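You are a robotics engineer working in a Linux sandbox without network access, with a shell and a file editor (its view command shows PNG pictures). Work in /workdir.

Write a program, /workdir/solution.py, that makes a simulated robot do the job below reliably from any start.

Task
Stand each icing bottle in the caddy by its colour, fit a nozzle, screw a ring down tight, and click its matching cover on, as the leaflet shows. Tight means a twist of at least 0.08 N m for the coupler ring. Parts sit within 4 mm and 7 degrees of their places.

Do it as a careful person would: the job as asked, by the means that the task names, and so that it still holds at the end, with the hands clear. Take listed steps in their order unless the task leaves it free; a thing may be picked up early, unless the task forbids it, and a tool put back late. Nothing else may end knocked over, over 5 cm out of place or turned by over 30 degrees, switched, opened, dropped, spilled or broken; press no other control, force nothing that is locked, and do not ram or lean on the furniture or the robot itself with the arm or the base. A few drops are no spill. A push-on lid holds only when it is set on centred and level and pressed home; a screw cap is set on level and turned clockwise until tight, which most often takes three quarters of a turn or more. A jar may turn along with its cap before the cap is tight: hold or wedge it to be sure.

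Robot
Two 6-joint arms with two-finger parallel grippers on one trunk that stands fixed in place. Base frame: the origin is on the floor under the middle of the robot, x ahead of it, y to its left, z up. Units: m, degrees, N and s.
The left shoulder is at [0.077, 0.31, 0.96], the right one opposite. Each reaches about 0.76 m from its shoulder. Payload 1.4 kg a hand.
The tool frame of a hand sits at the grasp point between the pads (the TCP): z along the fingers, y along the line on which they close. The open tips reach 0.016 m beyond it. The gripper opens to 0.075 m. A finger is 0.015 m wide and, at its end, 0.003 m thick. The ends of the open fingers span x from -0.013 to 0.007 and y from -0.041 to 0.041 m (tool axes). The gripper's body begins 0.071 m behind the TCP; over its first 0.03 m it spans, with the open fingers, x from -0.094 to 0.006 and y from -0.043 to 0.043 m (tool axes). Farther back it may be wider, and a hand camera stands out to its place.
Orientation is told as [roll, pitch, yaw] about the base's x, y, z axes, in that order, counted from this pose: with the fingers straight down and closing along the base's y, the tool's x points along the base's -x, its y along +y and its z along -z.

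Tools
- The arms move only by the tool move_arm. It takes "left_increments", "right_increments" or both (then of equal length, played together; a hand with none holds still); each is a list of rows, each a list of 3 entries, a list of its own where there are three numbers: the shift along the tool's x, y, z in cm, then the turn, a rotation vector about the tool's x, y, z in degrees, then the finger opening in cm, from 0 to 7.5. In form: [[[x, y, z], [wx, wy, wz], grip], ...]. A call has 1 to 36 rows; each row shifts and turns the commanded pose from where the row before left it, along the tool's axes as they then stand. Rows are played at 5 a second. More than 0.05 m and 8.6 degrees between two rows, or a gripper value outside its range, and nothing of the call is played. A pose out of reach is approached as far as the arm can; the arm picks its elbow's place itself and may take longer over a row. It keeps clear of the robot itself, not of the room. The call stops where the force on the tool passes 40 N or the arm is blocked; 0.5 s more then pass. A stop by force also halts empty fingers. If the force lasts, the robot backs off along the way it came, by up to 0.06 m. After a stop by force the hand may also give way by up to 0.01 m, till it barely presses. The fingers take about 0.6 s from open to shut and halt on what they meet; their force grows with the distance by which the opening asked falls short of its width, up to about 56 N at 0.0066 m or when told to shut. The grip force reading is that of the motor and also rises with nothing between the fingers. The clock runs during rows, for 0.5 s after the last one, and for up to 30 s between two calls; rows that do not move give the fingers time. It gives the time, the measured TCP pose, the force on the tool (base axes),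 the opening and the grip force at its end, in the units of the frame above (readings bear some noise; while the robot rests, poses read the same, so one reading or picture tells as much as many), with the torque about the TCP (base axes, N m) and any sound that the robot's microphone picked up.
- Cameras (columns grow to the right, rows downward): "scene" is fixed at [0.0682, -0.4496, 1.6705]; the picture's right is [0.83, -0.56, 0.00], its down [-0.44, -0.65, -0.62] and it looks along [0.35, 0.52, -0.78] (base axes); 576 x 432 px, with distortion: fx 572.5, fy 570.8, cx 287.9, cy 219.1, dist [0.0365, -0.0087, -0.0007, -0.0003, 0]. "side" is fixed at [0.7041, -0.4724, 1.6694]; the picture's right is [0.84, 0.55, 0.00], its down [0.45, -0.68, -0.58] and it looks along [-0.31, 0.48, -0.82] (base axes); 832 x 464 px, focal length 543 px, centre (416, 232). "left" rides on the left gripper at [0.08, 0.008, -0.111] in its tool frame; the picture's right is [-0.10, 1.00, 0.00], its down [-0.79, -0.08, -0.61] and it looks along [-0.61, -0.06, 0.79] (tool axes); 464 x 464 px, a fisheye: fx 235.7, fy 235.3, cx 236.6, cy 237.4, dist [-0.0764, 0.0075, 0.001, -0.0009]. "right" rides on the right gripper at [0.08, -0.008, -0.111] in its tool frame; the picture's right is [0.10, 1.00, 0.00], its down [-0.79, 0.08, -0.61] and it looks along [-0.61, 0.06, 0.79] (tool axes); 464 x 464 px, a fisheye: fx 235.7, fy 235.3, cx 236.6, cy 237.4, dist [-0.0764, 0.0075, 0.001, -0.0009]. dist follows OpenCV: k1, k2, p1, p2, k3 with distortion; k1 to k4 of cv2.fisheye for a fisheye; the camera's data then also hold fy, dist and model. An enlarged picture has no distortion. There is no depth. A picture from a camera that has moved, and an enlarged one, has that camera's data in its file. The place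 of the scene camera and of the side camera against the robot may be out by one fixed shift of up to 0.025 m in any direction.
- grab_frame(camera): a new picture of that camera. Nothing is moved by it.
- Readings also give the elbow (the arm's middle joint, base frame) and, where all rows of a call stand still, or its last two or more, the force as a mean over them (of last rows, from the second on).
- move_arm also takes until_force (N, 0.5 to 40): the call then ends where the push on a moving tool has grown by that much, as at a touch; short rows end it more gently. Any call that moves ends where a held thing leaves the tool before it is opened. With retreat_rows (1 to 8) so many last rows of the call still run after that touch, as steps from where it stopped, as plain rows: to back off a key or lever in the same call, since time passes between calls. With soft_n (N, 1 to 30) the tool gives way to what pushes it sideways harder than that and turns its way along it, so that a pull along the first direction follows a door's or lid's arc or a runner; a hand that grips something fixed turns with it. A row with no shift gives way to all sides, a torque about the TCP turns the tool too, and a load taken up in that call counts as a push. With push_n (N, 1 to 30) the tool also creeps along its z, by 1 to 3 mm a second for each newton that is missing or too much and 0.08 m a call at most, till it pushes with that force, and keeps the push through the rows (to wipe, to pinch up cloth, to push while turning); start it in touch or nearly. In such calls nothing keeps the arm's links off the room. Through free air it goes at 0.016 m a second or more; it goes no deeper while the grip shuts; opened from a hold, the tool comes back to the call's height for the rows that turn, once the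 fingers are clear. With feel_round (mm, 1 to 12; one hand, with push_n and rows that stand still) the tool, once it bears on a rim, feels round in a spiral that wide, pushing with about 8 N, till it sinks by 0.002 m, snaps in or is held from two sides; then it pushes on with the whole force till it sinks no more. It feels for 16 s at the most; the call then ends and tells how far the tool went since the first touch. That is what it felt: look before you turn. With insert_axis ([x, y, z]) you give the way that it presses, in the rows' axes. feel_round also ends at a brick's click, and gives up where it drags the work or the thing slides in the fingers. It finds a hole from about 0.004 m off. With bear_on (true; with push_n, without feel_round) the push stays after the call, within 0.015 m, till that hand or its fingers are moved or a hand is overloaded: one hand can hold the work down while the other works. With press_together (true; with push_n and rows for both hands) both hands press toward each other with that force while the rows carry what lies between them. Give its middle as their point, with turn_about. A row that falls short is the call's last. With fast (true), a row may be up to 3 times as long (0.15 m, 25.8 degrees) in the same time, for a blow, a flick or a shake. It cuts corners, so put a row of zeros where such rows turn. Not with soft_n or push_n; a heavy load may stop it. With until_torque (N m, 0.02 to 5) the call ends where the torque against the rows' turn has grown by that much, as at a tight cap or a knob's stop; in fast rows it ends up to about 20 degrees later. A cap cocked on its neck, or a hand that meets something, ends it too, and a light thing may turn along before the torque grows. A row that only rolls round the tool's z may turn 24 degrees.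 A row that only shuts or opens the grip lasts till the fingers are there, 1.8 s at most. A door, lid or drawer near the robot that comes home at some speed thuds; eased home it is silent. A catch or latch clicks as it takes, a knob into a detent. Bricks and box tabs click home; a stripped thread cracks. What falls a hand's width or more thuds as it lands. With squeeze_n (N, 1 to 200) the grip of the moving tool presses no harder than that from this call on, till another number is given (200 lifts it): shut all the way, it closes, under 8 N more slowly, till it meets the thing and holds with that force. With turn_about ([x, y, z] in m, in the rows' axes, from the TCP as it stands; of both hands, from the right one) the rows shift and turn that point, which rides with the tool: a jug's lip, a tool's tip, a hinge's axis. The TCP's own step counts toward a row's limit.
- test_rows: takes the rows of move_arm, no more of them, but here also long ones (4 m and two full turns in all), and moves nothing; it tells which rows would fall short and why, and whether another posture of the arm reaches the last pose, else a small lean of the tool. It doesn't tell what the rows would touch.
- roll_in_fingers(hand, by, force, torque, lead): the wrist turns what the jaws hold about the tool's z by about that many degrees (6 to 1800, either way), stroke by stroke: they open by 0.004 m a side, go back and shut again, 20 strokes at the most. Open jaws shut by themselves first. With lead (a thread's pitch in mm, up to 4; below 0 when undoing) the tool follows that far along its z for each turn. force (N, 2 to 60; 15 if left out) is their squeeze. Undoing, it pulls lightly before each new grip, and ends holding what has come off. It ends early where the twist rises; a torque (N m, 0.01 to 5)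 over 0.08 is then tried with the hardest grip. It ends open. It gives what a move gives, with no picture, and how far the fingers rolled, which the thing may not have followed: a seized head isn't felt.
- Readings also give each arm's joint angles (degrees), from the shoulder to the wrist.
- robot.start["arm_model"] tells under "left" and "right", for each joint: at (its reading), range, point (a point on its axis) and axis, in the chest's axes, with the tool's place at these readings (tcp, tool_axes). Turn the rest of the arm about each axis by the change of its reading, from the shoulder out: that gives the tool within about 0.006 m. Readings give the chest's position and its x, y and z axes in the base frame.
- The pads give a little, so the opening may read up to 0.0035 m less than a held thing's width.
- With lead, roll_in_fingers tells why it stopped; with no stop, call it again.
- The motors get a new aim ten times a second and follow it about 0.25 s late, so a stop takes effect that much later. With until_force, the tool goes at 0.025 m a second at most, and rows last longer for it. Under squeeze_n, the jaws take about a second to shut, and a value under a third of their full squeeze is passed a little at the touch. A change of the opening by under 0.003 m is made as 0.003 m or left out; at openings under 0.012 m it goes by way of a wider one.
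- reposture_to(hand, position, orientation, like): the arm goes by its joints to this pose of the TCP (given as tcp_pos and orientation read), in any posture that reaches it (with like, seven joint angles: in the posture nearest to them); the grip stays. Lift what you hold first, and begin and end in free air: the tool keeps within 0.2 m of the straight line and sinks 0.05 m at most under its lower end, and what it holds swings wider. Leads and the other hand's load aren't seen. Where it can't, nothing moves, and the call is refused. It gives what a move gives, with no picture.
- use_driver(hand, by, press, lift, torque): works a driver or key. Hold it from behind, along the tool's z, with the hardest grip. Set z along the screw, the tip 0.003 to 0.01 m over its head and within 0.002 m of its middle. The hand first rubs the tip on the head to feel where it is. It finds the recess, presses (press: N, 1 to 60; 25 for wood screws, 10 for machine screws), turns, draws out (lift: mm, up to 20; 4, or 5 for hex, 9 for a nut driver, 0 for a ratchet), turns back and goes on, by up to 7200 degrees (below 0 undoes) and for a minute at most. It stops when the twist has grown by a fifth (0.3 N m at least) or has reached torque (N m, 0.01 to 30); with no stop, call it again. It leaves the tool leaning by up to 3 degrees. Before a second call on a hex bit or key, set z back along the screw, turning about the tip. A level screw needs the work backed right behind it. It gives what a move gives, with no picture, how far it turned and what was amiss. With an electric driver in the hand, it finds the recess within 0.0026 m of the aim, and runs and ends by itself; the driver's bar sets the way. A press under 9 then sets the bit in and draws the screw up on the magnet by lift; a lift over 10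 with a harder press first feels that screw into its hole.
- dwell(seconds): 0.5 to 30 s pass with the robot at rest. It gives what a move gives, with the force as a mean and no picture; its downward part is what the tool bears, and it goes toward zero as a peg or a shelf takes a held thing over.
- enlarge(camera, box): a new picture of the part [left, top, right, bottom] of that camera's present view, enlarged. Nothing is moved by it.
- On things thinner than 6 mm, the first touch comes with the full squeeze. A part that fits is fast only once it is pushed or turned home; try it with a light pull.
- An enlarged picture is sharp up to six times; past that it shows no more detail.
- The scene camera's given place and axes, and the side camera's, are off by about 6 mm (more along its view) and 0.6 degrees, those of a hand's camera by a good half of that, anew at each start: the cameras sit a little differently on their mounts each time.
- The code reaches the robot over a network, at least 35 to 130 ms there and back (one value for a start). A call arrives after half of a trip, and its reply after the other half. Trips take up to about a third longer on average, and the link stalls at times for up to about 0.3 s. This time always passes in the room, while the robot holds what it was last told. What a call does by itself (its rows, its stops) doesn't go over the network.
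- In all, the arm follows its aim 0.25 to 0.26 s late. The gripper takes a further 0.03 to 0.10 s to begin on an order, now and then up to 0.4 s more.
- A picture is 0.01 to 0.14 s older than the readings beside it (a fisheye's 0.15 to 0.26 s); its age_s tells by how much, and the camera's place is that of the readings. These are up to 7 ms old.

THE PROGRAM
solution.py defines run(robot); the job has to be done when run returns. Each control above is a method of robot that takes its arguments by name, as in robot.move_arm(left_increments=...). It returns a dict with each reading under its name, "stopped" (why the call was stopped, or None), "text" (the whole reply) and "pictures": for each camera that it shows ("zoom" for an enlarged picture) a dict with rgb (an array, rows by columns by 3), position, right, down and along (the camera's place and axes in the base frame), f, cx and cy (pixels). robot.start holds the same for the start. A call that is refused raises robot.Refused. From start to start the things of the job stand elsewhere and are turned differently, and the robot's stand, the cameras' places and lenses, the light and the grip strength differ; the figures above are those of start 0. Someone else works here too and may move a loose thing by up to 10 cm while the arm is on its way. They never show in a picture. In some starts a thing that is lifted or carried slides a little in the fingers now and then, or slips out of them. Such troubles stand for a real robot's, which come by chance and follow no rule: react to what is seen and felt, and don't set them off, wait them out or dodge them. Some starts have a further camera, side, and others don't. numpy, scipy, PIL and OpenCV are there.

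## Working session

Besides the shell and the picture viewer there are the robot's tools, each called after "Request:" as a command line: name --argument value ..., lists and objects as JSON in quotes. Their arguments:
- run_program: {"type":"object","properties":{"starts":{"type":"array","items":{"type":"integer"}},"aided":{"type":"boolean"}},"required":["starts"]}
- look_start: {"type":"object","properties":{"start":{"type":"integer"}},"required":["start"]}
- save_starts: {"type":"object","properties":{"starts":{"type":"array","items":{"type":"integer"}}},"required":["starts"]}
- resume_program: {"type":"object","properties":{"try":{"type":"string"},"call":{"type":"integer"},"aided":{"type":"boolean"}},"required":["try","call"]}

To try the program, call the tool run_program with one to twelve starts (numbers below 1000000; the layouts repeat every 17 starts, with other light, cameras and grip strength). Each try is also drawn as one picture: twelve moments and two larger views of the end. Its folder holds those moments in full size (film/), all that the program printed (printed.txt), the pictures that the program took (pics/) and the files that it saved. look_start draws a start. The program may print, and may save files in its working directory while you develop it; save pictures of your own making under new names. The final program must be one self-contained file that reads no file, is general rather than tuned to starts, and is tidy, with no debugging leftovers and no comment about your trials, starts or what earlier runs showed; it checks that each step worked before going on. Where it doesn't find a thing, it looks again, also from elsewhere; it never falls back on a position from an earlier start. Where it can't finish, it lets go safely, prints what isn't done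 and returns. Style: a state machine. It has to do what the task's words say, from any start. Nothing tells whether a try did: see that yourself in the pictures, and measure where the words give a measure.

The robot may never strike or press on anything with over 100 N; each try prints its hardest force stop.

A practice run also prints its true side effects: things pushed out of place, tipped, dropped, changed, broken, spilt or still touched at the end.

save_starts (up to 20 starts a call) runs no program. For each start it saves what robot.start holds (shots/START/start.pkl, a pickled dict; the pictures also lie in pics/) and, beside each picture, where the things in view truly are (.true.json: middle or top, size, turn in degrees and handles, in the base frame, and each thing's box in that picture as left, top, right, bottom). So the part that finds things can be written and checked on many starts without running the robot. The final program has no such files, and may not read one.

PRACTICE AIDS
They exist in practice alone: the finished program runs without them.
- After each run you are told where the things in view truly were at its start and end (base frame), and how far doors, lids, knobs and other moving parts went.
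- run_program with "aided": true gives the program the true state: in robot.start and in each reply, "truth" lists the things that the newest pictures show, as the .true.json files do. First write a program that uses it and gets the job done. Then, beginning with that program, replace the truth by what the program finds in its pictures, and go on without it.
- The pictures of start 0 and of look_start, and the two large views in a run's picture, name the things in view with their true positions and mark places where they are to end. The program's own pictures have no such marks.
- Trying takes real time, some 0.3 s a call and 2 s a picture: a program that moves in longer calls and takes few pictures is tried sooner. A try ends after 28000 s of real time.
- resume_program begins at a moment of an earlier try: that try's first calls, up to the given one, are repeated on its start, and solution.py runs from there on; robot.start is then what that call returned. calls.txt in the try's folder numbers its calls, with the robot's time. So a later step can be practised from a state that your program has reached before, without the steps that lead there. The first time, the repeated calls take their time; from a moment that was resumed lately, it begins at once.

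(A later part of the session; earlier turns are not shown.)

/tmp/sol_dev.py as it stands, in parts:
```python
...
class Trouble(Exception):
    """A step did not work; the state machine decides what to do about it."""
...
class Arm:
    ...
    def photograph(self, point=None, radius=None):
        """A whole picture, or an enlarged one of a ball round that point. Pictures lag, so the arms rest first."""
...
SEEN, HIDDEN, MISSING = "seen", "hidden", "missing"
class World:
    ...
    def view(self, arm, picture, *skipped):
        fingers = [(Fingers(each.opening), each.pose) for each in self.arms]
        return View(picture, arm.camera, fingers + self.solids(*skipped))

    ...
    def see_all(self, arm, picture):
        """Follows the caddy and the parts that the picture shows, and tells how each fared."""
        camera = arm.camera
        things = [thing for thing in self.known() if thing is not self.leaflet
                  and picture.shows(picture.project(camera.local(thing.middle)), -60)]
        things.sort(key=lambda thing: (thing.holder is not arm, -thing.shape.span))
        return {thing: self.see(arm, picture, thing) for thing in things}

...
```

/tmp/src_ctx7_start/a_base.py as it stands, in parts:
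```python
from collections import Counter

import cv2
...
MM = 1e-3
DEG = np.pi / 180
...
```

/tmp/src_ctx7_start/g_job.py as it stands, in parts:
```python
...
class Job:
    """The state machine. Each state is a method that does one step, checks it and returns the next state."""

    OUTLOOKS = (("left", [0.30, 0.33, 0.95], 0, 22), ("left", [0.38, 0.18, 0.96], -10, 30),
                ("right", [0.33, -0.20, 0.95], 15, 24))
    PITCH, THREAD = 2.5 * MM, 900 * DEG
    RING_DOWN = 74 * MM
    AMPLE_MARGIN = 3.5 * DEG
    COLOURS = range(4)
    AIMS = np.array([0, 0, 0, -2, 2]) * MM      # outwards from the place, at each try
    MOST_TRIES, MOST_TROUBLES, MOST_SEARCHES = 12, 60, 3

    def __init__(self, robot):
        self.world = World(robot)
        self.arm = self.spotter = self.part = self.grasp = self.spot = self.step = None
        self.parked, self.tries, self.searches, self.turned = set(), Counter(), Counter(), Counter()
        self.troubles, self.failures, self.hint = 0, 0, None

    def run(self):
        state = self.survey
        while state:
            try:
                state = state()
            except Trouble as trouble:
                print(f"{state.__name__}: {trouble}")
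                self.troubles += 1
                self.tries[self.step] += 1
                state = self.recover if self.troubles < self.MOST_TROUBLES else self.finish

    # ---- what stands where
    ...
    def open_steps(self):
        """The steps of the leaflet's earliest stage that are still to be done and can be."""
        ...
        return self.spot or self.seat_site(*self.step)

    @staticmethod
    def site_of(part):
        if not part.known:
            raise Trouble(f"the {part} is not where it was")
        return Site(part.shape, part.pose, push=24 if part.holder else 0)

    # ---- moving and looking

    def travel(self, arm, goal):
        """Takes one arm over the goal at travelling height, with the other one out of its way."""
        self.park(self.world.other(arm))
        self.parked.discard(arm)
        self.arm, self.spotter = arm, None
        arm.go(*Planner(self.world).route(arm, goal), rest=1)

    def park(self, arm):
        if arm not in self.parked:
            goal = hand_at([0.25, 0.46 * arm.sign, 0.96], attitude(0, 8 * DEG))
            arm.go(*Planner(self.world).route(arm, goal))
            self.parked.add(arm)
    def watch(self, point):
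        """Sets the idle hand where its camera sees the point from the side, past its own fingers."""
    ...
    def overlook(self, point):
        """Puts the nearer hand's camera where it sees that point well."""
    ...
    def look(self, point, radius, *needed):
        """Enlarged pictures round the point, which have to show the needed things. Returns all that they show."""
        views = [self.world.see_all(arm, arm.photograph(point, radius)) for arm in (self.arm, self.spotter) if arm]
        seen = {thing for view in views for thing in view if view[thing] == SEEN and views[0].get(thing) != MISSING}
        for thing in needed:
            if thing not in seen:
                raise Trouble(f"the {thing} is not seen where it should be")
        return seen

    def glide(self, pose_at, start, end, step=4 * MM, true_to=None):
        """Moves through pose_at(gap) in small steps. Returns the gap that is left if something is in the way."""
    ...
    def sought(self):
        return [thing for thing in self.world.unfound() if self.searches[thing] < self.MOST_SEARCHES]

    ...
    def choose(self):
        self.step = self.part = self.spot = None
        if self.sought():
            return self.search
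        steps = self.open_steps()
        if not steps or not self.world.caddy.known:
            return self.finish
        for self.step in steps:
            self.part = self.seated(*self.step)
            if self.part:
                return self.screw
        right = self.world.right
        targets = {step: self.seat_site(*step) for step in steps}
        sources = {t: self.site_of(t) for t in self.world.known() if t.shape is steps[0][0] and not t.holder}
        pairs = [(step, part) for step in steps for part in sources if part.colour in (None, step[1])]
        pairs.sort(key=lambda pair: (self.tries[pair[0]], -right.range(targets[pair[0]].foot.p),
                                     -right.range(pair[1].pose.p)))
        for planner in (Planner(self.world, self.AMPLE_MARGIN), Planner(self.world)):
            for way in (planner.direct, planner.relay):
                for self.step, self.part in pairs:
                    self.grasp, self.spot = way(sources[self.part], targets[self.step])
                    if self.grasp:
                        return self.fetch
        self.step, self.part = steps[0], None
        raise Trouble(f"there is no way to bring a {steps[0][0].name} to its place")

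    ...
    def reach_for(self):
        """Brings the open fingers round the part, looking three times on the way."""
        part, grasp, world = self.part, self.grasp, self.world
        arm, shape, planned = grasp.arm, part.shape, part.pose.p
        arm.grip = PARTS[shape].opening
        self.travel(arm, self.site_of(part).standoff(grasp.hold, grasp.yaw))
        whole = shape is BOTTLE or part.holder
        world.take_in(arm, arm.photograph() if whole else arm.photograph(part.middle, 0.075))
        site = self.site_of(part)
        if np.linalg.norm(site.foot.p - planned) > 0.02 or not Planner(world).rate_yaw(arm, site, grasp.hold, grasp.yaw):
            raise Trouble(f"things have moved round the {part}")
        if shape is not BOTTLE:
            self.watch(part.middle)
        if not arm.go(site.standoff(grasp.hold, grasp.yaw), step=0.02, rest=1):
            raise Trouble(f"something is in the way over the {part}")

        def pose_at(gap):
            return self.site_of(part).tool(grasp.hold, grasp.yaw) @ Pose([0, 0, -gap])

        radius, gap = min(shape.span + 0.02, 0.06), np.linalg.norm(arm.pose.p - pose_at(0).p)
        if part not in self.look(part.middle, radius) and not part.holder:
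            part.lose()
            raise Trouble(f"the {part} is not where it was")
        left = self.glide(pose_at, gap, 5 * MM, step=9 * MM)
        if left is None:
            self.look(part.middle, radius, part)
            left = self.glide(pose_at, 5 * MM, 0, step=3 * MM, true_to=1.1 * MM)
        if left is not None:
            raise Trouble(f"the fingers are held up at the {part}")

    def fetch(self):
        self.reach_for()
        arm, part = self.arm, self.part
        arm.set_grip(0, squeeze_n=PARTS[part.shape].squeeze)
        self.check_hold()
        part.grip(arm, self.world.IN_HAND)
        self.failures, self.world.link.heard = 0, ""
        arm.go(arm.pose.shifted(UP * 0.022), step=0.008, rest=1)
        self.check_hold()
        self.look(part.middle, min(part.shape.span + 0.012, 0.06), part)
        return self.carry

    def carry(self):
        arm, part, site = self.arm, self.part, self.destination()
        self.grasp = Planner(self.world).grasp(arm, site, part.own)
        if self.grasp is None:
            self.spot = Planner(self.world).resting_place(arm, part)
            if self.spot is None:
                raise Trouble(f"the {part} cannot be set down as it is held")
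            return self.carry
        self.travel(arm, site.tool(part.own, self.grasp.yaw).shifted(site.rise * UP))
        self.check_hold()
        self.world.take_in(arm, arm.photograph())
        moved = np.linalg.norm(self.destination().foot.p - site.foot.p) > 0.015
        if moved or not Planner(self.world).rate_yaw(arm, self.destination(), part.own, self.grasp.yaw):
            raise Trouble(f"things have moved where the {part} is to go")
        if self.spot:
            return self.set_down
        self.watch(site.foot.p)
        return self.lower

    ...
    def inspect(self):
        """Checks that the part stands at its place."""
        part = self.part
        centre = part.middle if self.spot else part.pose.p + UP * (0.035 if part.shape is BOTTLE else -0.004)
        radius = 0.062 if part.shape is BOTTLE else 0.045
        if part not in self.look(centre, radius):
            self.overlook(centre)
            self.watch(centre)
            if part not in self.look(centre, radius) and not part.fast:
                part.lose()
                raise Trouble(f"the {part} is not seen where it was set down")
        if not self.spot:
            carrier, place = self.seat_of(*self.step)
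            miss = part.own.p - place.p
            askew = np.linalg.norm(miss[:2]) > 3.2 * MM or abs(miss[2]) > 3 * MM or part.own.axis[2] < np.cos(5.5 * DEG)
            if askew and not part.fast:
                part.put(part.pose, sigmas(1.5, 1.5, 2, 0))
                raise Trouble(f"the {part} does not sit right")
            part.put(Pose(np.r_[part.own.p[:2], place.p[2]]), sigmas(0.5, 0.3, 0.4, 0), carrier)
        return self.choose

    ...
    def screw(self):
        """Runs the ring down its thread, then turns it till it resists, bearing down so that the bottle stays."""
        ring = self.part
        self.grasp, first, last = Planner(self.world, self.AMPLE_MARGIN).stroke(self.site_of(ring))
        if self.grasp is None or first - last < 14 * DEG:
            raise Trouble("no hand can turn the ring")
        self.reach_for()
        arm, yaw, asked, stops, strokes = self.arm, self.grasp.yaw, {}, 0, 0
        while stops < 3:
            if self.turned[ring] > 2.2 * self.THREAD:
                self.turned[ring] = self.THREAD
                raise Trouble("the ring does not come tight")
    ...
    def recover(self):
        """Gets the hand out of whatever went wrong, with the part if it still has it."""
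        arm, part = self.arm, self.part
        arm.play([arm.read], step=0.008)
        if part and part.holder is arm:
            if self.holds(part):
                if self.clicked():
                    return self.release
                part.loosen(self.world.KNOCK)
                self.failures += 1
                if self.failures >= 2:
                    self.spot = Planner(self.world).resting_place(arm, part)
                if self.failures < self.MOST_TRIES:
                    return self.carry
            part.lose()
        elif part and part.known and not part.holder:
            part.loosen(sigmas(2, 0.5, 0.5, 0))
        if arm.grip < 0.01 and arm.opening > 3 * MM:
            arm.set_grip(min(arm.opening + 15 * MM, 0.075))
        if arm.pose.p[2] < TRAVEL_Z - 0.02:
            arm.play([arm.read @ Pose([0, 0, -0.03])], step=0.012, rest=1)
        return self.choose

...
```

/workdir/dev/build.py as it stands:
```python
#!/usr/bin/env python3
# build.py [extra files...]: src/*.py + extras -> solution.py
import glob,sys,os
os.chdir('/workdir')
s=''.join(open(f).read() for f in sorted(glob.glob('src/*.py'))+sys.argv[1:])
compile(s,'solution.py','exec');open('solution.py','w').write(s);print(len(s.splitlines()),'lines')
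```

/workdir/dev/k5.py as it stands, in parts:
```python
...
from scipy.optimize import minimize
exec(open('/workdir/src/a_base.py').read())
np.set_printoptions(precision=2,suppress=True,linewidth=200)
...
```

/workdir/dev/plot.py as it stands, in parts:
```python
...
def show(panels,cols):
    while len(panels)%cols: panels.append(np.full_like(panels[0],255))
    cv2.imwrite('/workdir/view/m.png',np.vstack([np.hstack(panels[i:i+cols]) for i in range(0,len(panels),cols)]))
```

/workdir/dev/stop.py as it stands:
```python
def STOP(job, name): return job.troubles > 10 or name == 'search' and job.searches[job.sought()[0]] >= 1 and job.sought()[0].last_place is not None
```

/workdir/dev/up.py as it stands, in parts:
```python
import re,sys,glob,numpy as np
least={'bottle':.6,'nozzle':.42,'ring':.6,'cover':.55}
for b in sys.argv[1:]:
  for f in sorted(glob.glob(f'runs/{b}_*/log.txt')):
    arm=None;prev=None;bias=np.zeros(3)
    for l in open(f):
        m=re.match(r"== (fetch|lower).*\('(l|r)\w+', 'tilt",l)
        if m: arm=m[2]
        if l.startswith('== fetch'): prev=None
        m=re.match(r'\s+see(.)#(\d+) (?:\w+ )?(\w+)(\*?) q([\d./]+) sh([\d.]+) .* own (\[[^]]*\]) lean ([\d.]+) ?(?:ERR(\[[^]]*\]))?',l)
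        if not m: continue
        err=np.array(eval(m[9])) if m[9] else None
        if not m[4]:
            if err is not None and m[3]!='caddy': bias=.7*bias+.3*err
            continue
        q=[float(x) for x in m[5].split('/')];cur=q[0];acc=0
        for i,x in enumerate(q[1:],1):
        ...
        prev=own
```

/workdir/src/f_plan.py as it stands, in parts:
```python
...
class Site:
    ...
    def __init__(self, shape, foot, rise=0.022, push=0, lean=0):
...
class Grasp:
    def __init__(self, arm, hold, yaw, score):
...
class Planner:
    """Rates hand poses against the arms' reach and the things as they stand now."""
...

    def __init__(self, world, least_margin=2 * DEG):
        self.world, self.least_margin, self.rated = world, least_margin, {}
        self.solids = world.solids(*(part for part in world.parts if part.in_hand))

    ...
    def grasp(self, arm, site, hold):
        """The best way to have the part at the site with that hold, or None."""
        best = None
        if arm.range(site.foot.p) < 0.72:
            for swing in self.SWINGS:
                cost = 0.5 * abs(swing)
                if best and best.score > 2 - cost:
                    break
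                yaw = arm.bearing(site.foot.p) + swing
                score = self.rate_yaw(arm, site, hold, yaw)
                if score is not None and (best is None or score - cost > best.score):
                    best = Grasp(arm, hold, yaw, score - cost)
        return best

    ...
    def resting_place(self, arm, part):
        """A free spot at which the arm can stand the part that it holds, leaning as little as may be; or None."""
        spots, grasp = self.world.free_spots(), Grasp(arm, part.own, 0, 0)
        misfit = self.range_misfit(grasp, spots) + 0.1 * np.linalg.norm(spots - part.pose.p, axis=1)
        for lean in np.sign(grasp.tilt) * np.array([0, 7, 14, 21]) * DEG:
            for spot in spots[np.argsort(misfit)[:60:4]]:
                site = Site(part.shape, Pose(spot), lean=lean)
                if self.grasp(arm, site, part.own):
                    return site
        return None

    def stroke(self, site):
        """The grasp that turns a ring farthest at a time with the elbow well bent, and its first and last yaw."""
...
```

```bash
cd /workdir && cat > /tmp/e2.py <<'E'
import sys;sys.path.insert(0,'dev');from r import *
sub('src/f_plan.py',
'''    def __init__(self, world, least_margin=2 * DEG):
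        self.world, self.least_margin, self.rated = world, least_margin, {}
''','''    def __init__(self, world, least_margin=2 * DEG, liked_swing=0):
        self.world, self.least_margin, self.liked_swing, self.rated = world, least_margin, liked_swing, {}
''',
'''            for swing in self.SWINGS:
                cost = 0.5 * abs(swing)
''','''            for swing in sorted(self.SWINGS, key=lambda swing: abs(swing - self.liked_swing)):
                cost = 0.5 * abs(swing - self.liked_swing)
''',
'''np.array([0, 7, 14, 21]) * DEG:''','''np.array([0, 7, 14, 21, 35, 50]) * DEG:''')
sub('src/g_job.py',
'''    AIMS = np.array([0, 0, 0, -2, 2]) * MM      # outwards from the place, at each try
''','''    AIMS = np.array([0, 0, 0, -2, 2]) * MM                  # outwards from the place, at each try
    SWINGS = np.array([0, 0, 30, -30, 0, 60, -60]) * DEG    # of the hand from the arm's bearing, at each try
''',
'''                state = self.recover if self.troubles < self.MOST_TROUBLES else self.finish
''','''                state = self.recover if self.troubles < self.MOST_TROUBLES + self.MOST_TRIES else self.finish
''',
'''    # ---- moving and looking
''','''    # ---- moving and looking

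    def planner(self, *least_margin):
        """A planner that comes from another side when the step has failed more than once."""
        return Planner(self.world, *least_margin, liked_swing=self.SWINGS[self.tries[self.step] % len(self.SWINGS)])
''',
'''        """Enlarged pictures round the point, which have to show the needed things. Returns all that they show."""
        views = [self.world.see_all(arm, arm.photograph(point, radius)) for arm in (self.arm, self.spotter) if arm]
        seen = {thing for view in views for thing in view if view[thing] == SEEN and views[0].get(thing) != MISSING}
        for thing in needed:
            if thing not in seen:
                raise Trouble(f"the {thing} is not seen where it should be")
        return seen
''','''        """Enlarged pictures round the point, which have to show the needed things. Tells how each thing fared."""
        outcomes = defaultdict(lambda: HIDDEN)
        for arm in filter(None, (self.arm, self.spotter)):
            for thing, outcome in self.world.see_all(arm, arm.photograph(point, radius)).items():
                if outcomes[thing] == HIDDEN:
                    outcomes[thing] = outcome
        for thing in needed:
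            if outcomes[thing] != SEEN:
                raise Trouble(f"the {thing} is not seen where it should be")
        return outcomes
''',
'''        if self.sought():
            return self.search
        steps = self.open_steps()
        if not steps or not self.world.caddy.known:
            return self.finish
''','''        if self.troubles >= self.MOST_TROUBLES:
            return self.finish
        if self.sought():
            return self.search
        steps = sorted(self.open_steps(), key=self.tries.__getitem__)
        if not steps or not self.world.caddy.known:
            return self.finish
''',
'''        for planner in (Planner(self.world, self.AMPLE_MARGIN), Planner(self.world)):
''','''        self.step = steps[0]
        for planner in (self.planner(self.AMPLE_MARGIN), self.planner()):
''',
'''        if part not in self.look(part.middle, radius) and not part.holder:
''','''        if self.look(part.middle, radius)[part] != SEEN and not part.holder:
''',
'''            self.look(part.middle, radius, part)
            left = self.glide(pose_at, 5 * MM, 0, step=3 * MM, true_to=1.1 * MM)
''','''            if self.look(part.middle, radius)[part] == MISSING:
                raise Trouble(f"the {part} is not where it was")
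            left = self.glide(pose_at, 5 * MM, 0, step=3 * MM, true_to=1.1 * MM)
''',
'''        self.look(part.middle, min(part.shape.span + 0.012, 0.06), part)
        return self.carry
''','''        self.look(part.middle, min(part.shape.span + 0.012, 0.06))
        return self.carry
''',
'''        self.grasp = Planner(self.world).grasp(arm, site, part.own)
''','''        self.grasp = self.planner().grasp(arm, site, part.own)
''',
'''        if part not in self.look(centre, radius):
            self.overlook(centre)
            self.watch(centre)
            if part not in self.look(centre, radius) and not part.fast:
''','''        if self.look(centre, radius)[part] != SEEN:
            self.overlook(centre)
            self.watch(centre)
            if self.look(centre, radius)[part] != SEEN and not part.fast:
''',
'''Planner(self.world, self.AMPLE_MARGIN).stroke(''','''self.planner(self.AMPLE_MARGIN).stroke(''',
'''                if self.failures >= 2:
''','''                if self.failures >= 2 or self.troubles >= self.MOST_TROUBLES:
''')
sub('src/a_base.py','from collections import Counter\n','from collections import Counter, defaultdict\n')
E
python3 /tmp/e2.py; sed -n '/def fetch/,/def carry/p' src/g_job.py
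```

```text
    def fetch(self):
        self.reach_for()
        arm, part = self.arm, self.part
        arm.set_grip(0, squeeze_n=PARTS[part.shape].squeeze)
        self.check_hold()
        part.grip(arm, self.world.IN_HAND)
        self.failures, self.world.link.heard = 0, ""
        arm.go(arm.pose.shifted(UP * 0.022), step=0.008, rest=1)
        self.check_hold()
        self.look(part.middle, min(part.shape.span + 0.012, 0.06))
        return self.carry

    def carry(self):
```

```bash
cd /workdir && sed -i 's/job.troubles > 10/job.troubles > 13/' dev/stop.py && python3 dev/build.py dev/debug.py dev/stop.py dev/x3.py && python3 -c "import solution" && (cd dev; python3 dry.py 120)
```

```text
2176 lines
120 1 bL8 bL8 bL-0 bL16 nL24 nL16 nL16 nL16 rL31 (120) rL24 (120) rL16 (120) rL16 (120) cL31 cL16 cR16 cL24 13s
```

Request:
run_program --starts '[120,123,125,126,127,128,129,130,131,132,133,137]' --aided true

```text
start 120: the program ran to its end; ended at 1725 s after 1355 calls; force stops 0; side effects: none; picture: runs/027_start120/film.png
truly, at the start (base frame, m): bottle caddy middle [0.421, 0.087, 0.754], turned -91.0 degrees; pink icing bottle middle [0.246, 0.415, 0.787], turned 135.0 degrees; piping nozzle middle [0.27, -0.102, 0.76], turned -102.0 degrees; yellow icing bottle middle [0.312, 0.24, 0.787], turned 68.0 degrees; piping nozzle middle [0.32, -0.113, 0.76], turned -102.0 degrees; green icing bottle middle [0.209, 0.348, 0.787], turned 68.0 degrees; piping nozzle middle [0.37, -0.123, 0.76], turned -102.0 degrees; blue icing bottle middle [0.379, 0.396, 0.787], turned -51.0 degrees; piping nozzle middle [0.42, -0.134, 0.76], turned -102.0 degrees; coupler ring middle [0.26, -0.151, 0.752], turned -102.0 degrees; pink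 nozzle cover middle [0.349, -0.221, 0.754], turned -102.0 degrees; coupler ring middle [0.309, -0.161, 0.752], turned -102.0 degrees; yellow nozzle cover middle [0.249, -0.199, 0.754], turned -102.0 degrees; coupler ring middle [0.359, -0.172, 0.752], turned -102.0 degrees; green nozzle cover middle [0.398, -0.232, 0.754], turned -102.0 degrees; coupler ring middle [0.409, -0.183, 0.752], turned -102.0 degrees
truly, at the end (base frame, m): bottle caddy middle [0.42, 0.089, 0.754], turned -91.0 degrees; pink icing bottle middle [0.422, 0.19, 0.795], turned 35.0 degrees; piping nozzle middle [0.419, -0.009, 0.848], turned -129.0 degrees; yellow icing bottle middle [0.42, 0.124, 0.795], turned -2.0 degrees; piping nozzle middle [0.419, 0.058, 0.848], turned -135.0 degrees; green icing bottle middle [0.418, 0.058, 0.795], turned -14.0 degrees; piping nozzle middle [0.419, 0.124, 0.848], turned -127.0 degrees; blue icing bottle middle [0.419, -0.009, 0.795], turned -159.0 degrees; piping nozzle middle [0.423, 0.19, 0.848], turned -115.0 degrees; coupler ring middle [0.419, -0.009, 0.83], turned 52.0 degrees; pink nozzle cover middle [0.423, 0.19, 0.863], turned -60.0 degrees; coupler ring middle [0.418, 0.058, 0.83], turned 44.0 degrees; yellow nozzle cover middle [0.419, 0.124, 0.863], turned -60.0 degrees; coupler ring middle [0.42, 0.124, 0.83], turned 53.0 degrees; green nozzle cover middle [0.419, 0.058, 0.863], turned -49.0 degrees; coupler ring middle [0.422, 0.19, 0.83], turned 65.0 degrees
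All four bottles are fitted.

start 123: the program ran to its end; ended at 1843 s after 1390 calls; force stops 0; side effects: none; picture: runs/027_start123/film.png
truly, at the start (base frame, m): bottle caddy middle [0.513, -0.008, 0.754], turned -85.0 degrees; pink icing bottle middle [0.509, 0.334, 0.787], turned 8.0 degrees; piping nozzle middle [0.321, -0.206, 0.76], turned -92.0 degrees; yellow icing bottle middle [0.514, 0.191, 0.787], turned 64.0 degrees; piping nozzle middle [0.372, -0.207, 0.76], turned -92.0 degrees; green icing bottle middle [0.383, 0.212, 0.787], turned 92.0 degrees; piping nozzle middle [0.423, -0.209, 0.76], turned -92.0 degrees; blue icing bottle middle [0.535, 0.258, 0.787], turned 146.0 degrees; piping nozzle middle [0.474, -0.21, 0.76], turned -92.0 degrees; coupler ring middle [0.319, -0.256, 0.752], turned -92.0 degrees; pink nozzle cover middle [0.42, -0.309, 0.754], turned -92.0 degrees; coupler ring middle [0.37, -0.257, 0.752], turned -92.0 degrees; yellow nozzle cover middle [0.318, -0.306, 0.754], turned -92.0 degrees; coupler ring middle [0.421, -0.259, 0.752], turned -92.0 degrees; green nozzle cover middle [0.471, -0.31, 0.754], turned -92.0 degrees; coupler ring middle [0.472, -0.26, 0.752], turned -92.0 degrees
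truly, at the end (base frame, m): bottle caddy middle [0.514, -0.008, 0.754], turned -86.0 degrees; pink icing bottle middle [0.506, 0.09, 0.795], turned -67.0 degrees; piping nozzle middle [0.522, -0.106, 0.848], turned -142.0 degrees; yellow icing bottle middle [0.511, 0.025, 0.795], turned -4.0 degrees; piping nozzle middle [0.516, -0.042, 0.848], turned -121.0 degrees; green icing bottle middle [0.516, -0.042, 0.795], turned 14.0 degrees; piping nozzle middle [0.511, 0.025, 0.848], turned -118.0 degrees; blue icing bottle middle [0.523, -0.106, 0.795], turned 67.0 degrees; piping nozzle middle [0.506, 0.09, 0.848], turned -107.0 degrees; coupler ring middle [0.523, -0.106, 0.83], turned 40.0 degrees; pink nozzle cover middle [0.506, 0.09, 0.863], turned -50.0 degrees; coupler ring middle [0.516, -0.042, 0.83], turned 60.0 degrees; yellow nozzle cover middle [0.511, 0.025, 0.863], turned -57.0 degrees; coupler ring middle [0.511, 0.025, 0.83], turned 66.0 degrees; green nozzle cover middle [0.516, -0.042, 0.863], turned -61.0 degrees; coupler ring middle [0.506, 0.09, 0.83], turned 77.0 degrees
All four bottles are fitted.

start 125: the program ran to its end; ended at 2135 s after 1639 calls; force stops 0; side effects: none; picture: runs/027_start125/film.png
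truly, at the start (base frame, m): bottle caddy middle [0.612, -0.049, 0.754], turned -85.0 degrees; pink icing bottle middle [0.445, 0.135, 0.787], turned -55.0 degrees; piping nozzle middle [0.413, -0.244, 0.76], turned -92.0 degrees; yellow icing bottle middle [0.515, 0.173, 0.787], turned 25.0 degrees; piping nozzle middle [0.464, -0.246, 0.76], turned -92.0 degrees; green icing bottle middle [0.419, -0.028, 0.787], turned -94.0 degrees; piping nozzle middle [0.515, -0.248, 0.76], turned -92.0 degrees; blue icing bottle middle [0.622, 0.228, 0.787], turned -109.0 degrees; piping nozzle middle [0.566, -0.25, 0.76], turned -92.0 degrees; coupler ring middle [0.411, -0.294, 0.752], turned -92.0 degrees; pink nozzle cover middle [0.511, -0.348, 0.754], turned -92.0 degrees; coupler ring middle [0.462, -0.296, 0.752], turned -92.0 degrees; yellow nozzle cover middle [0.409, -0.344, 0.754], turned -92.0 degrees; coupler ring middle [0.513, -0.298, 0.752], turned -92.0 degrees; green nozzle cover middle [0.562, -0.35, 0.754], turned -92.0 degrees; coupler ring middle [0.564, -0.3, 0.752], turned -92.0 degrees
truly, at the end (base frame, m): bottle caddy middle [0.598, -0.053, 0.754], turned -86.0 degrees; pink icing bottle middle [0.589, 0.044, 0.795], turned -95.0 degrees; piping nozzle middle [0.606, -0.152, 0.848], turned -142.0 degrees; yellow icing bottle middle [0.595, -0.021, 0.795], turned -23.0 degrees; piping nozzle middle [0.599, -0.087, 0.848], turned -88.0 degrees; green icing bottle middle [0.599, -0.087, 0.795], turned -122.0 degrees; piping nozzle middle [0.595, -0.021, 0.848], turned -120.0 degrees; blue icing bottle middle [0.605, -0.153, 0.795], turned 159.0 degrees; piping nozzle middle [0.589, 0.045, 0.848], turned -81.0 degrees; coupler ring middle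 [0.605, -0.153, 0.83], turned 63.0 degrees; pink nozzle cover middle [0.589, 0.045, 0.863], turned -53.0 degrees; coupler ring middle [0.599, -0.087, 0.83], turned 86.0 degrees; yellow nozzle cover middle [0.595, -0.021, 0.863], turned -43.0 degrees; coupler ring middle [0.589, 0.044, 0.83], turned 66.0 degrees; green nozzle cover middle [0.599, -0.087, 0.863], turned -65.0 degrees; coupler ring middle [0.595, -0.021, 0.83], turned 81.0 degrees
All four bottles are fitted.

start 126: the program ran to its end; ended at 1860 s after 1369 calls; force stops 0; side effects: none; picture: runs/027_start126/film.png
truly, at the start (base frame, m): bottle caddy middle [0.479, 0.049, 0.754], turned -83.0 degrees; pink icing bottle middle [0.454, 0.355, 0.787], turned 25.0 degrees; piping nozzle middle [0.342, -0.169, 0.76], turned -91.0 degrees; yellow icing bottle middle [0.506, 0.255, 0.787], turned 152.0 degrees; piping nozzle middle [0.393, -0.17, 0.76], turned -91.0 degrees; green icing bottle middle [0.317, 0.238, 0.787], turned 48.0 degrees; piping nozzle middle [0.444, -0.171, 0.76], turned -91.0 degrees; blue icing bottle middle [0.6, 0.379, 0.787], turned -115.0 degrees; piping nozzle middle [0.495, -0.172, 0.76], turned -91.0 degrees; coupler ring middle [0.342, -0.219, 0.752], turned -91.0 degrees; pink nozzle cover middle [0.443, -0.271, 0.754], turned -91.0 degrees; coupler ring middle [0.393, -0.22, 0.752], turned -91.0 degrees; yellow nozzle cover middle [0.341, -0.269, 0.754], turned -91.0 degrees; coupler ring middle [0.443, -0.221, 0.752], turned -91.0 degrees; green nozzle cover middle [0.494, -0.272, 0.754], turned -91.0 degrees; coupler ring middle [0.494, -0.222, 0.752], turned -91.0 degrees
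truly, at the end (base frame, m): bottle caddy middle [0.478, 0.051, 0.754], turned -83.0 degrees; pink icing bottle middle [0.465, 0.149, 0.795], turned -73.0 degrees; piping nozzle middle [0.49, -0.047, 0.848], turned -130.0 degrees; yellow icing bottle middle [0.474, 0.085, 0.795], turned 72.0 degrees; piping nozzle middle [0.481, 0.018, 0.848], turned -125.0 degrees; green icing bottle middle [0.481, 0.018, 0.795], turned -29.0 degrees; piping nozzle middle [0.474, 0.085, 0.848], turned -125.0 degrees; blue icing bottle middle [0.49, -0.047, 0.795], turned 143.0 degrees; piping nozzle middle [0.465, 0.149, 0.848], turned -125.0 degrees; coupler ring middle [0.49, -0.047, 0.83], turned 50.0 degrees; pink nozzle cover middle [0.465, 0.149, 0.863], turned -47.0 degrees; coupler ring middle [0.481, 0.018, 0.83], turned 55.0 degrees; yellow nozzle cover middle [0.474, 0.085, 0.863], turned -55.0 degrees; coupler ring middle [0.474, 0.085, 0.83], turned 61.0 degrees; green nozzle cover middle [0.481, 0.018, 0.863], turned -83.0 degrees; coupler ring middle [0.465, 0.149, 0.83], turned 58.0 degrees
All four bottles are fitted.

start 127: the program ran to its end; ended at 1839 s after 1346 calls; force stops 0; side effects: none; picture: runs/027_start127/film.png
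truly, at the start (base frame, m): bottle caddy middle [0.454, 0.005, 0.754], turned -90.0 degrees; pink icing bottle middle [0.337, 0.211, 0.787], turned -108.0 degrees; piping nozzle middle [0.288, -0.241, 0.76], turned -89.0 degrees; yellow icing bottle middle [0.406, 0.226, 0.787], turned -37.0 degrees; piping nozzle middle [0.339, -0.24, 0.76], turned -89.0 degrees; green icing bottle middle [0.275, 0.015, 0.787], turned 5.0 degrees; piping nozzle middle [0.39, -0.239, 0.76], turned -89.0 degrees; blue icing bottle middle [0.485, 0.346, 0.787], turned 82.0 degrees; piping nozzle middle [0.441, -0.238, 0.76], turned -89.0 degrees; coupler ring middle [0.289, -0.291, 0.752], turned -89.0 degrees; pink nozzle cover middle [0.393, -0.339, 0.754], turned -89.0 degrees; coupler ring middle [0.34, -0.29, 0.752], turned -89.0 degrees; yellow nozzle cover middle [0.291, -0.341, 0.754], turned -89.0 degrees; coupler ring middle [0.391, -0.289, 0.752], turned -89.0 degrees; green nozzle cover middle [0.443, -0.338, 0.754], turned -89.0 degrees; coupler ring middle [0.442, -0.288, 0.752], turned -89.0 degrees
truly, at the end (base frame, m): bottle caddy middle [0.453, 0.006, 0.754], turned -90.0 degrees; pink icing bottle middle [0.455, 0.105, 0.795], turned 141.0 degrees; piping nozzle middle [0.455, 0.105, 0.848], turned -147.0 degrees; yellow icing bottle middle [0.453, 0.04, 0.795], turned -112.0 degrees; piping nozzle middle [0.453, -0.093, 0.848], turned -177.0 degrees; green icing bottle middle [0.452, -0.028, 0.795], turned -81.0 degrees; piping nozzle middle [0.452, -0.029, 0.848], turned -165.0 degrees; blue icing bottle middle [0.452, -0.093, 0.795], turned -66.0 degrees; piping nozzle middle [0.453, 0.04, 0.848], turned -126.0 degrees; coupler ring middle [0.452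, -0.093, 0.83], turned 18.0 degrees; pink nozzle cover middle [0.455, 0.105, 0.863], turned -36.0 degrees; coupler ring middle [0.452, -0.028, 0.83], turned 25.0 degrees; yellow nozzle cover middle [0.453, 0.04, 0.863], turned -99.0 degrees; coupler ring middle [0.453, 0.04, 0.83], turned 75.0 degrees; green nozzle cover middle [0.452, -0.029, 0.863], turned -42.0 degrees; coupler ring middle [0.455, 0.105, 0.83], turned 33.0 degrees
All four bottles are fitted.

start 128: the program ran to its end; ended at 1795 s after 1367 calls; force stops 0; side effects: none; picture: runs/027_start128/film.png
truly, at the start (base frame, m): bottle caddy middle [0.52, 0.085, 0.754], turned -94.0 degrees; pink icing bottle middle [0.364, 0.429, 0.787], turned 55.0 degrees; piping nozzle middle [0.367, -0.126, 0.76], turned -94.0 degrees; yellow icing bottle middle [0.568, 0.334, 0.787], turned 165.0 degrees; piping nozzle middle [0.418, -0.13, 0.76], turned -94.0 degrees; green icing bottle middle [0.377, 0.15, 0.787], turned 166.0 degrees; piping nozzle middle [0.468, -0.134, 0.76], turned -94.0 degrees; blue icing bottle middle [0.649, 0.421, 0.787], turned 36.0 degrees; piping nozzle middle [0.519, -0.138, 0.76], turned -94.0 degrees; coupler ring middle [0.363, -0.176, 0.752], turned -94.0 degrees; pink nozzle cover middle [0.461, -0.234, 0.754], turned -94.0 degrees; coupler ring middle [0.414, -0.18, 0.752], turned -94.0 degrees; yellow nozzle cover middle [0.359, -0.226, 0.754], turned -94.0 degrees; coupler ring middle [0.465, -0.184, 0.752], turned -94.0 degrees; green nozzle cover middle [0.512, -0.238, 0.754], turned -94.0 degrees; coupler ring middle [0.516, -0.188, 0.752], turned -94.0 degrees
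truly, at the end (base frame, m): bottle caddy middle [0.52, 0.085, 0.754], turned -94.0 degrees; pink icing bottle middle [0.526, 0.185, 0.795], turned -36.0 degrees; piping nozzle middle [0.515, -0.012, 0.848], turned -125.0 degrees; yellow icing bottle middle [0.521, 0.12, 0.795], turned 80.0 degrees; piping nozzle middle [0.516, 0.053, 0.848], turned -126.0 degrees; green icing bottle middle [0.517, 0.053, 0.795], turned 105.0 degrees; piping nozzle middle [0.521, 0.119, 0.848], turned -127.0 degrees; blue icing bottle middle [0.514, -0.012, 0.795], turned -53.0 degrees; piping nozzle middle [0.525, 0.185, 0.848], turned -115.0 degrees; coupler ring middle [0.514, -0.012, 0.83], turned 47.0 degrees; pink nozzle cover middle [0.525, 0.185, 0.863], turned -56.0 degrees; coupler ring middle [0.517, 0.053, 0.83], turned 52.0 degrees; yellow nozzle cover middle [0.521, 0.119, 0.863], turned -55.0 degrees; coupler ring middle [0.521, 0.12, 0.83], turned 54.0 degrees; green nozzle cover middle [0.516, 0.053, 0.863], turned -65.0 degrees; coupler ring middle [0.526, 0.185, 0.83], turned 65.0 degrees
All four bottles are fitted.

start 129: the program ran to its end; ended at 1922 s after 1521 calls; force stops 0; side effects: none; picture: runs/027_start129/film.png
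truly, at the start (base frame, m): bottle caddy middle [0.538, 0.096, 0.754], turned -86.0 degrees; pink icing bottle middle [0.503, 0.374, 0.787], turned 27.0 degrees; piping nozzle middle [0.424, -0.115, 0.76], turned -94.0 degrees; yellow icing bottle middle [0.503, 0.294, 0.787], turned 175.0 degrees; piping nozzle middle [0.475, -0.118, 0.76], turned -94.0 degrees; green icing bottle middle [0.43, 0.369, 0.787], turned -98.0 degrees; piping nozzle middle [0.525, -0.121, 0.76], turned -94.0 degrees; blue icing bottle middle [0.517, 0.498, 0.787], turned -26.0 degrees; piping nozzle middle [0.576, -0.125, 0.76], turned -94.0 degrees; coupler ring middle [0.42, -0.164, 0.752], turned -94.0 degrees; pink nozzle cover middle [0.519, -0.221, 0.754], turned -94.0 degrees; coupler ring middle [0.471, -0.168, 0.752], turned -94.0 degrees; yellow nozzle cover middle [0.417, -0.214, 0.754], turned -94.0 degrees; coupler ring middle [0.522, -0.171, 0.752], turned -94.0 degrees; green nozzle cover middle [0.57, -0.224, 0.754], turned -94.0 degrees; coupler ring middle [0.573, -0.174, 0.752], turned -94.0 degrees
truly, at the end (base frame, m): bottle caddy middle [0.54, 0.095, 0.754], turned -86.0 degrees; pink icing bottle middle [0.534, 0.194, 0.795], turned -39.0 degrees; piping nozzle middle [0.548, -0.002, 0.848], turned -103.0 degrees; yellow icing bottle middle [0.539, 0.129, 0.795], turned 90.0 degrees; piping nozzle middle [0.541, 0.061, 0.848], turned -88.0 degrees; green icing bottle middle [0.541, 0.061, 0.795], turned -133.0 degrees; piping nozzle middle [0.535, 0.194, 0.848], turned -109.0 degrees; blue icing bottle middle [0.548, -0.003, 0.795], turned -116.0 degrees; piping nozzle middle [0.539, 0.129, 0.848], turned -161.0 degrees; coupler ring middle [0.548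, -0.003, 0.83], turned 81.0 degrees; pink nozzle cover middle [0.535, 0.194, 0.863], turned -23.0 degrees; coupler ring middle [0.539, 0.129, 0.83], turned 49.0 degrees; yellow nozzle cover middle [0.539, 0.129, 0.863], turned -60.0 degrees; coupler ring middle [0.534, 0.194, 0.83], turned 75.0 degrees; green nozzle cover middle [0.541, 0.061, 0.863], turned -68.0 degrees; coupler ring middle [0.541, 0.061, 0.83], turned 95.0 degrees
All four bottles are fitted.

start 130: the program ran to its end; ended at 1795 s after 1376 calls; force stops 0; side effects: none; picture: runs/027_start130/film.png
truly, at the start (base frame, m): bottle caddy middle [0.514, 0.105, 0.754], turned -92.0 degrees; pink icing bottle middle [0.331, 0.486, 0.787], turned -109.0 degrees; piping nozzle middle [0.324, -0.091, 0.76], turned -90.0 degrees; yellow icing bottle middle [0.4, 0.165, 0.787], turned -131.0 degrees; piping nozzle middle [0.375, -0.092, 0.76], turned -90.0 degrees; green icing bottle middle [0.369, 0.282, 0.787], turned -180.0 degrees; piping nozzle middle [0.426, -0.092, 0.76], turned -90.0 degrees; blue icing bottle middle [0.504, 0.41, 0.787], turned -91.0 degrees; piping nozzle middle [0.477, -0.092, 0.76], turned -90.0 degrees; coupler ring middle [0.323, -0.141, 0.752], turned -90.0 degrees; pink nozzle cover middle [0.425, -0.192, 0.754], turned -90.0 degrees; coupler ring middle [0.374, -0.142, 0.752], turned -90.0 degrees; yellow nozzle cover middle [0.323, -0.191, 0.754], turned -90.0 degrees; coupler ring middle [0.425, -0.142, 0.752], turned -90.0 degrees; green nozzle cover middle [0.476, -0.192, 0.754], turned -90.0 degrees; coupler ring middle [0.476, -0.142, 0.752], turned -90.0 degrees
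truly, at the end (base frame, m): bottle caddy middle [0.515, 0.105, 0.754], turned -92.0 degrees; pink icing bottle middle [0.518, 0.204, 0.795], turned 136.0 degrees; piping nozzle middle [0.511, 0.007, 0.848], turned -126.0 degrees; yellow icing bottle middle [0.514, 0.137, 0.795], turned 121.0 degrees; piping nozzle middle [0.514, 0.073, 0.848], turned -146.0 degrees; green icing bottle middle [0.515, 0.074, 0.795], turned 69.0 degrees; piping nozzle middle [0.514, 0.137, 0.848], turned -179.0 degrees; blue icing bottle middle [0.511, 0.006, 0.795], turned 172.0 degrees; piping nozzle middle [0.519, 0.204, 0.848], turned -130.0 degrees; coupler ring middle [0.511, 0.006, 0.83], turned 50.0 degrees; pink nozzle cover middle [0.519, 0.204, 0.863], turned -50.0 degrees; coupler ring middle [0.515, 0.074, 0.83], turned 30.0 degrees; yellow nozzle cover middle [0.514, 0.137, 0.863], turned -48.0 degrees; coupler ring middle [0.514, 0.137, 0.83], turned 10.0 degrees; green nozzle cover middle [0.514, 0.073, 0.863], turned -65.0 degrees; coupler ring middle [0.518, 0.204, 0.83], turned 54.0 degrees
All four bottles are fitted.

start 131: the program ran to its end; ended at 1888 s after 1412 calls; force stops 0; side effects: none; picture: runs/027_start131/film.png
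truly, at the start (base frame, m): bottle caddy middle [0.436, 0.073, 0.754], turned -72.0 degrees; pink icing bottle middle [0.457, 0.421, 0.787], turned -57.0 degrees; piping nozzle middle [0.325, -0.128, 0.76], turned -93.0 degrees; yellow icing bottle middle [0.431, 0.257, 0.787], turned -110.0 degrees; piping nozzle middle [0.376, -0.131, 0.76], turned -93.0 degrees; green icing bottle middle [0.305, 0.181, 0.787], turned -124.0 degrees; piping nozzle middle [0.427, -0.133, 0.76], turned -93.0 degrees; blue icing bottle middle [0.547, 0.353, 0.787], turned -88.0 degrees; piping nozzle middle [0.478, -0.136, 0.76], turned -93.0 degrees; coupler ring middle [0.323, -0.178, 0.752], turned -93.0 degrees; pink nozzle cover middle [0.422, -0.233, 0.754], turned -93.0 degrees; coupler ring middle [0.374, -0.181, 0.752], turned -93.0 degrees; yellow nozzle cover middle [0.32, -0.228, 0.754], turned -93.0 degrees; coupler ring middle [0.425, -0.183, 0.752], turned -93.0 degrees; green nozzle cover middle [0.473, -0.236, 0.754], turned -93.0 degrees; coupler ring middle [0.475, -0.186, 0.752], turned -93.0 degrees
truly, at the end (base frame, m): bottle caddy middle [0.435, 0.075, 0.754], turned -73.0 degrees; pink icing bottle middle [0.405, 0.17, 0.795], turned -152.0 degrees; piping nozzle middle [0.405, 0.169, 0.848], turned -115.0 degrees; yellow icing bottle middle [0.425, 0.107, 0.795], turned 175.0 degrees; piping nozzle middle [0.464, -0.021, 0.848], turned -130.0 degrees; green icing bottle middle [0.444, 0.042, 0.795], turned 154.0 degrees; piping nozzle middle [0.444, 0.042, 0.848], turned -135.0 degrees; blue icing bottle middle [0.464, -0.021, 0.795], turned 176.0 degrees; piping nozzle middle [0.424, 0.108, 0.848], turned -133.0 degrees; coupler ring middle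 [0.464, -0.021, 0.83], turned 58.0 degrees; pink nozzle cover middle [0.405, 0.169, 0.863], turned -51.0 degrees; coupler ring middle [0.444, 0.042, 0.83], turned 48.0 degrees; yellow nozzle cover middle [0.424, 0.108, 0.863], turned -57.0 degrees; coupler ring middle [0.425, 0.107, 0.83], turned 63.0 degrees; green nozzle cover middle [0.444, 0.042, 0.863], turned -62.0 degrees; coupler ring middle [0.405, 0.17, 0.83], turned 69.0 degrees
All four bottles are fitted.

start 132: the program ran to its end; ended at 1754 s after 1352 calls; force stops 0; side effects: none; picture: runs/027_start132/film.png
truly, at the start (base frame, m): bottle caddy middle [0.401, -0.05, 0.754], turned -79.0 degrees; pink icing bottle middle [0.318, 0.202, 0.787], turned -137.0 degrees; piping nozzle middle [0.33, -0.274, 0.76], turned -94.0 degrees; yellow icing bottle middle [0.43, 0.133, 0.787], turned -124.0 degrees; piping nozzle middle [0.381, -0.278, 0.76], turned -94.0 degrees; green icing bottle middle [0.288, 0.135, 0.787], turned -162.0 degrees; piping nozzle middle [0.432, -0.282, 0.76], turned -94.0 degrees; blue icing bottle middle [0.432, 0.292, 0.787], turned 21.0 degrees; piping nozzle middle [0.483, -0.286, 0.76], turned -94.0 degrees; coupler ring middle [0.327, -0.324, 0.752], turned -94.0 degrees; pink nozzle cover middle [0.425, -0.382, 0.754], turned -94.0 degrees; coupler ring middle [0.377, -0.328, 0.752], turned -94.0 degrees; yellow nozzle cover middle [0.323, -0.374, 0.754], turned -94.0 degrees; coupler ring middle [0.428, -0.332, 0.752], turned -94.0 degrees; green nozzle cover middle [0.475, -0.385, 0.754], turned -94.0 degrees; coupler ring middle [0.479, -0.335, 0.752], turned -94.0 degrees
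truly, at the end (base frame, m): bottle caddy middle [0.399, -0.049, 0.754], turned -80.0 degrees; pink icing bottle middle [0.381, 0.049, 0.795], turned 154.0 degrees; piping nozzle middle [0.394, -0.016, 0.848], turned -96.0 degrees; yellow icing bottle middle [0.394, -0.016, 0.795], turned 169.0 degrees; piping nozzle middle [0.416, -0.148, 0.848], turned -134.0 degrees; green icing bottle middle [0.406, -0.081, 0.795], turned 106.0 degrees; piping nozzle middle [0.406, -0.081, 0.848], turned -135.0 degrees; blue icing bottle middle [0.416, -0.148, 0.795], turned -86.0 degrees; piping nozzle middle [0.381, 0.048, 0.848], turned -98.0 degrees; coupler ring middle [0.416, -0.148, 0.83], turned 58.0 degrees; pink nozzle cover middle [0.381, 0.048, 0.863], turned -31.0 degrees; coupler ring middle [0.406, -0.081, 0.83], turned 62.0 degrees; yellow nozzle cover middle [0.394, -0.016, 0.863], turned -34.0 degrees; coupler ring middle [0.394, -0.016, 0.83], turned 90.0 degrees; green nozzle cover middle [0.406, -0.081, 0.863], turned -46.0 degrees; coupler ring middle [0.381, 0.049, 0.83], turned 89.0 degrees
All four bottles are fitted.

start 133: the program ran to its end; ended at 1855 s after 1381 calls; force stops 0; side effects: none; picture: runs/027_start133/film.png
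truly, at the start (base frame, m): bottle caddy middle [0.495, 0.028, 0.754], turned -83.0 degrees; pink icing bottle middle [0.409, 0.343, 0.787], turned 18.0 degrees; piping nozzle middle [0.309, -0.223, 0.76], turned -88.0 degrees; yellow icing bottle middle [0.473, 0.324, 0.787], turned 83.0 degrees; piping nozzle middle [0.36, -0.222, 0.76], turned -88.0 degrees; green icing bottle middle [0.308, 0.18, 0.787], turned 178.0 degrees; piping nozzle middle [0.411, -0.22, 0.76], turned -88.0 degrees; blue icing bottle middle [0.626, 0.321, 0.787], turned -163.0 degrees; piping nozzle middle [0.462, -0.219, 0.76], turned -88.0 degrees; coupler ring middle [0.31, -0.273, 0.752], turned -88.0 degrees; pink nozzle cover middle [0.413, -0.32, 0.754], turned -88.0 degrees; coupler ring middle [0.361, -0.272, 0.752], turned -88.0 degrees; yellow nozzle cover middle [0.311, -0.323, 0.754], turned -88.0 degrees; coupler ring middle [0.412, -0.27, 0.752], turned -88.0 degrees; green nozzle cover middle [0.464, -0.319, 0.754], turned -88.0 degrees; coupler ring middle [0.463, -0.269, 0.752], turned -88.0 degrees
truly, at the end (base frame, m): bottle caddy middle [0.497, 0.029, 0.754], turned -83.0 degrees; pink icing bottle middle [0.484, 0.127, 0.795], turned -102.0 degrees; piping nozzle middle [0.508, -0.071, 0.848], turned -119.0 degrees; yellow icing bottle middle [0.493, 0.063, 0.795], turned -45.0 degrees; piping nozzle middle [0.501, -0.005, 0.848], turned -116.0 degrees; green icing bottle middle [0.5, -0.005, 0.795], turned 94.0 degrees; piping nozzle middle [0.493, 0.063, 0.848], turned 178.0 degrees; blue icing bottle middle [0.508, -0.071, 0.795], turned 91.0 degrees; piping nozzle middle [0.484, 0.127, 0.848], turned -148.0 degrees; coupler ring middle [0.508, -0.071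, 0.83], turned 61.0 degrees; pink nozzle cover middle [0.484, 0.127, 0.863], turned -40.0 degrees; coupler ring middle [0.5, -0.005, 0.83], turned 64.0 degrees; yellow nozzle cover middle [0.493, 0.063, 0.863], turned -90.0 degrees; coupler ring middle [0.493, 0.063, 0.83], turned 30.0 degrees; green nozzle cover middle [0.501, -0.005, 0.863], turned -52.0 degrees; coupler ring middle [0.484, 0.127, 0.83], turned 40.0 degrees
All four bottles are fitted.

start 137: the program ran to its end; ended at 1728 s after 1339 calls; force stops 0; side effects: none; picture: runs/027_start137/film.png
truly, at the start (base frame, m): bottle caddy middle [0.421, 0.087, 0.754], turned -91.0 degrees; pink icing bottle middle [0.246, 0.415, 0.787], turned 135.0 degrees; piping nozzle middle [0.27, -0.102, 0.76], turned -102.0 degrees; yellow icing bottle middle [0.312, 0.24, 0.787], turned 68.0 degrees; piping nozzle middle [0.32, -0.113, 0.76], turned -102.0 degrees; green icing bottle middle [0.209, 0.348, 0.787], turned 68.0 degrees; piping nozzle middle [0.37, -0.123, 0.76], turned -102.0 degrees; blue icing bottle middle [0.379, 0.396, 0.787], turned -51.0 degrees; piping nozzle middle [0.42, -0.134, 0.76], turned -102.0 degrees; coupler ring middle [0.26, -0.151, 0.752], turned -102.0 degrees; pink nozzle cover middle [0.349, -0.221, 0.754], turned -102.0 degrees; coupler ring middle [0.309, -0.161, 0.752], turned -102.0 degrees; yellow nozzle cover middle [0.249, -0.199, 0.754], turned -102.0 degrees; coupler ring middle [0.359, -0.172, 0.752], turned -102.0 degrees; green nozzle cover middle [0.398, -0.232, 0.754], turned -102.0 degrees; coupler ring middle [0.409, -0.183, 0.752], turned -102.0 degrees
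truly, at the end (base frame, m): bottle caddy middle [0.42, 0.089, 0.754], turned -91.0 degrees; pink icing bottle middle [0.422, 0.188, 0.795], turned 31.0 degrees; piping nozzle middle [0.42, -0.01, 0.848], turned -127.0 degrees; yellow icing bottle middle [0.422, 0.122, 0.795], turned -5.0 degrees; piping nozzle middle [0.418, 0.058, 0.848], turned -123.0 degrees; green icing bottle middle [0.419, 0.058, 0.795], turned -2.0 degrees; piping nozzle middle [0.422, 0.122, 0.848], turned -131.0 degrees; blue icing bottle middle [0.419, -0.011, 0.795], turned -157.0 degrees; piping nozzle middle [0.421, 0.188, 0.848], turned -119.0 degrees; coupler ring middle [0.419, -0.011, 0.83], turned 54.0 degrees; pink nozzle cover middle [0.421, 0.188, 0.863], turned -61.0 degrees; coupler ring middle [0.419, 0.058, 0.83], turned 56.0 degrees; yellow nozzle cover middle [0.422, 0.122, 0.863], turned -59.0 degrees; coupler ring middle [0.422, 0.122, 0.83], turned 49.0 degrees; green nozzle cover middle [0.418, 0.058, 0.863], turned -47.0 degrees; coupler ring middle [0.422, 0.188, 0.83], turned 61.0 degrees
All four bottles are fitted.
```

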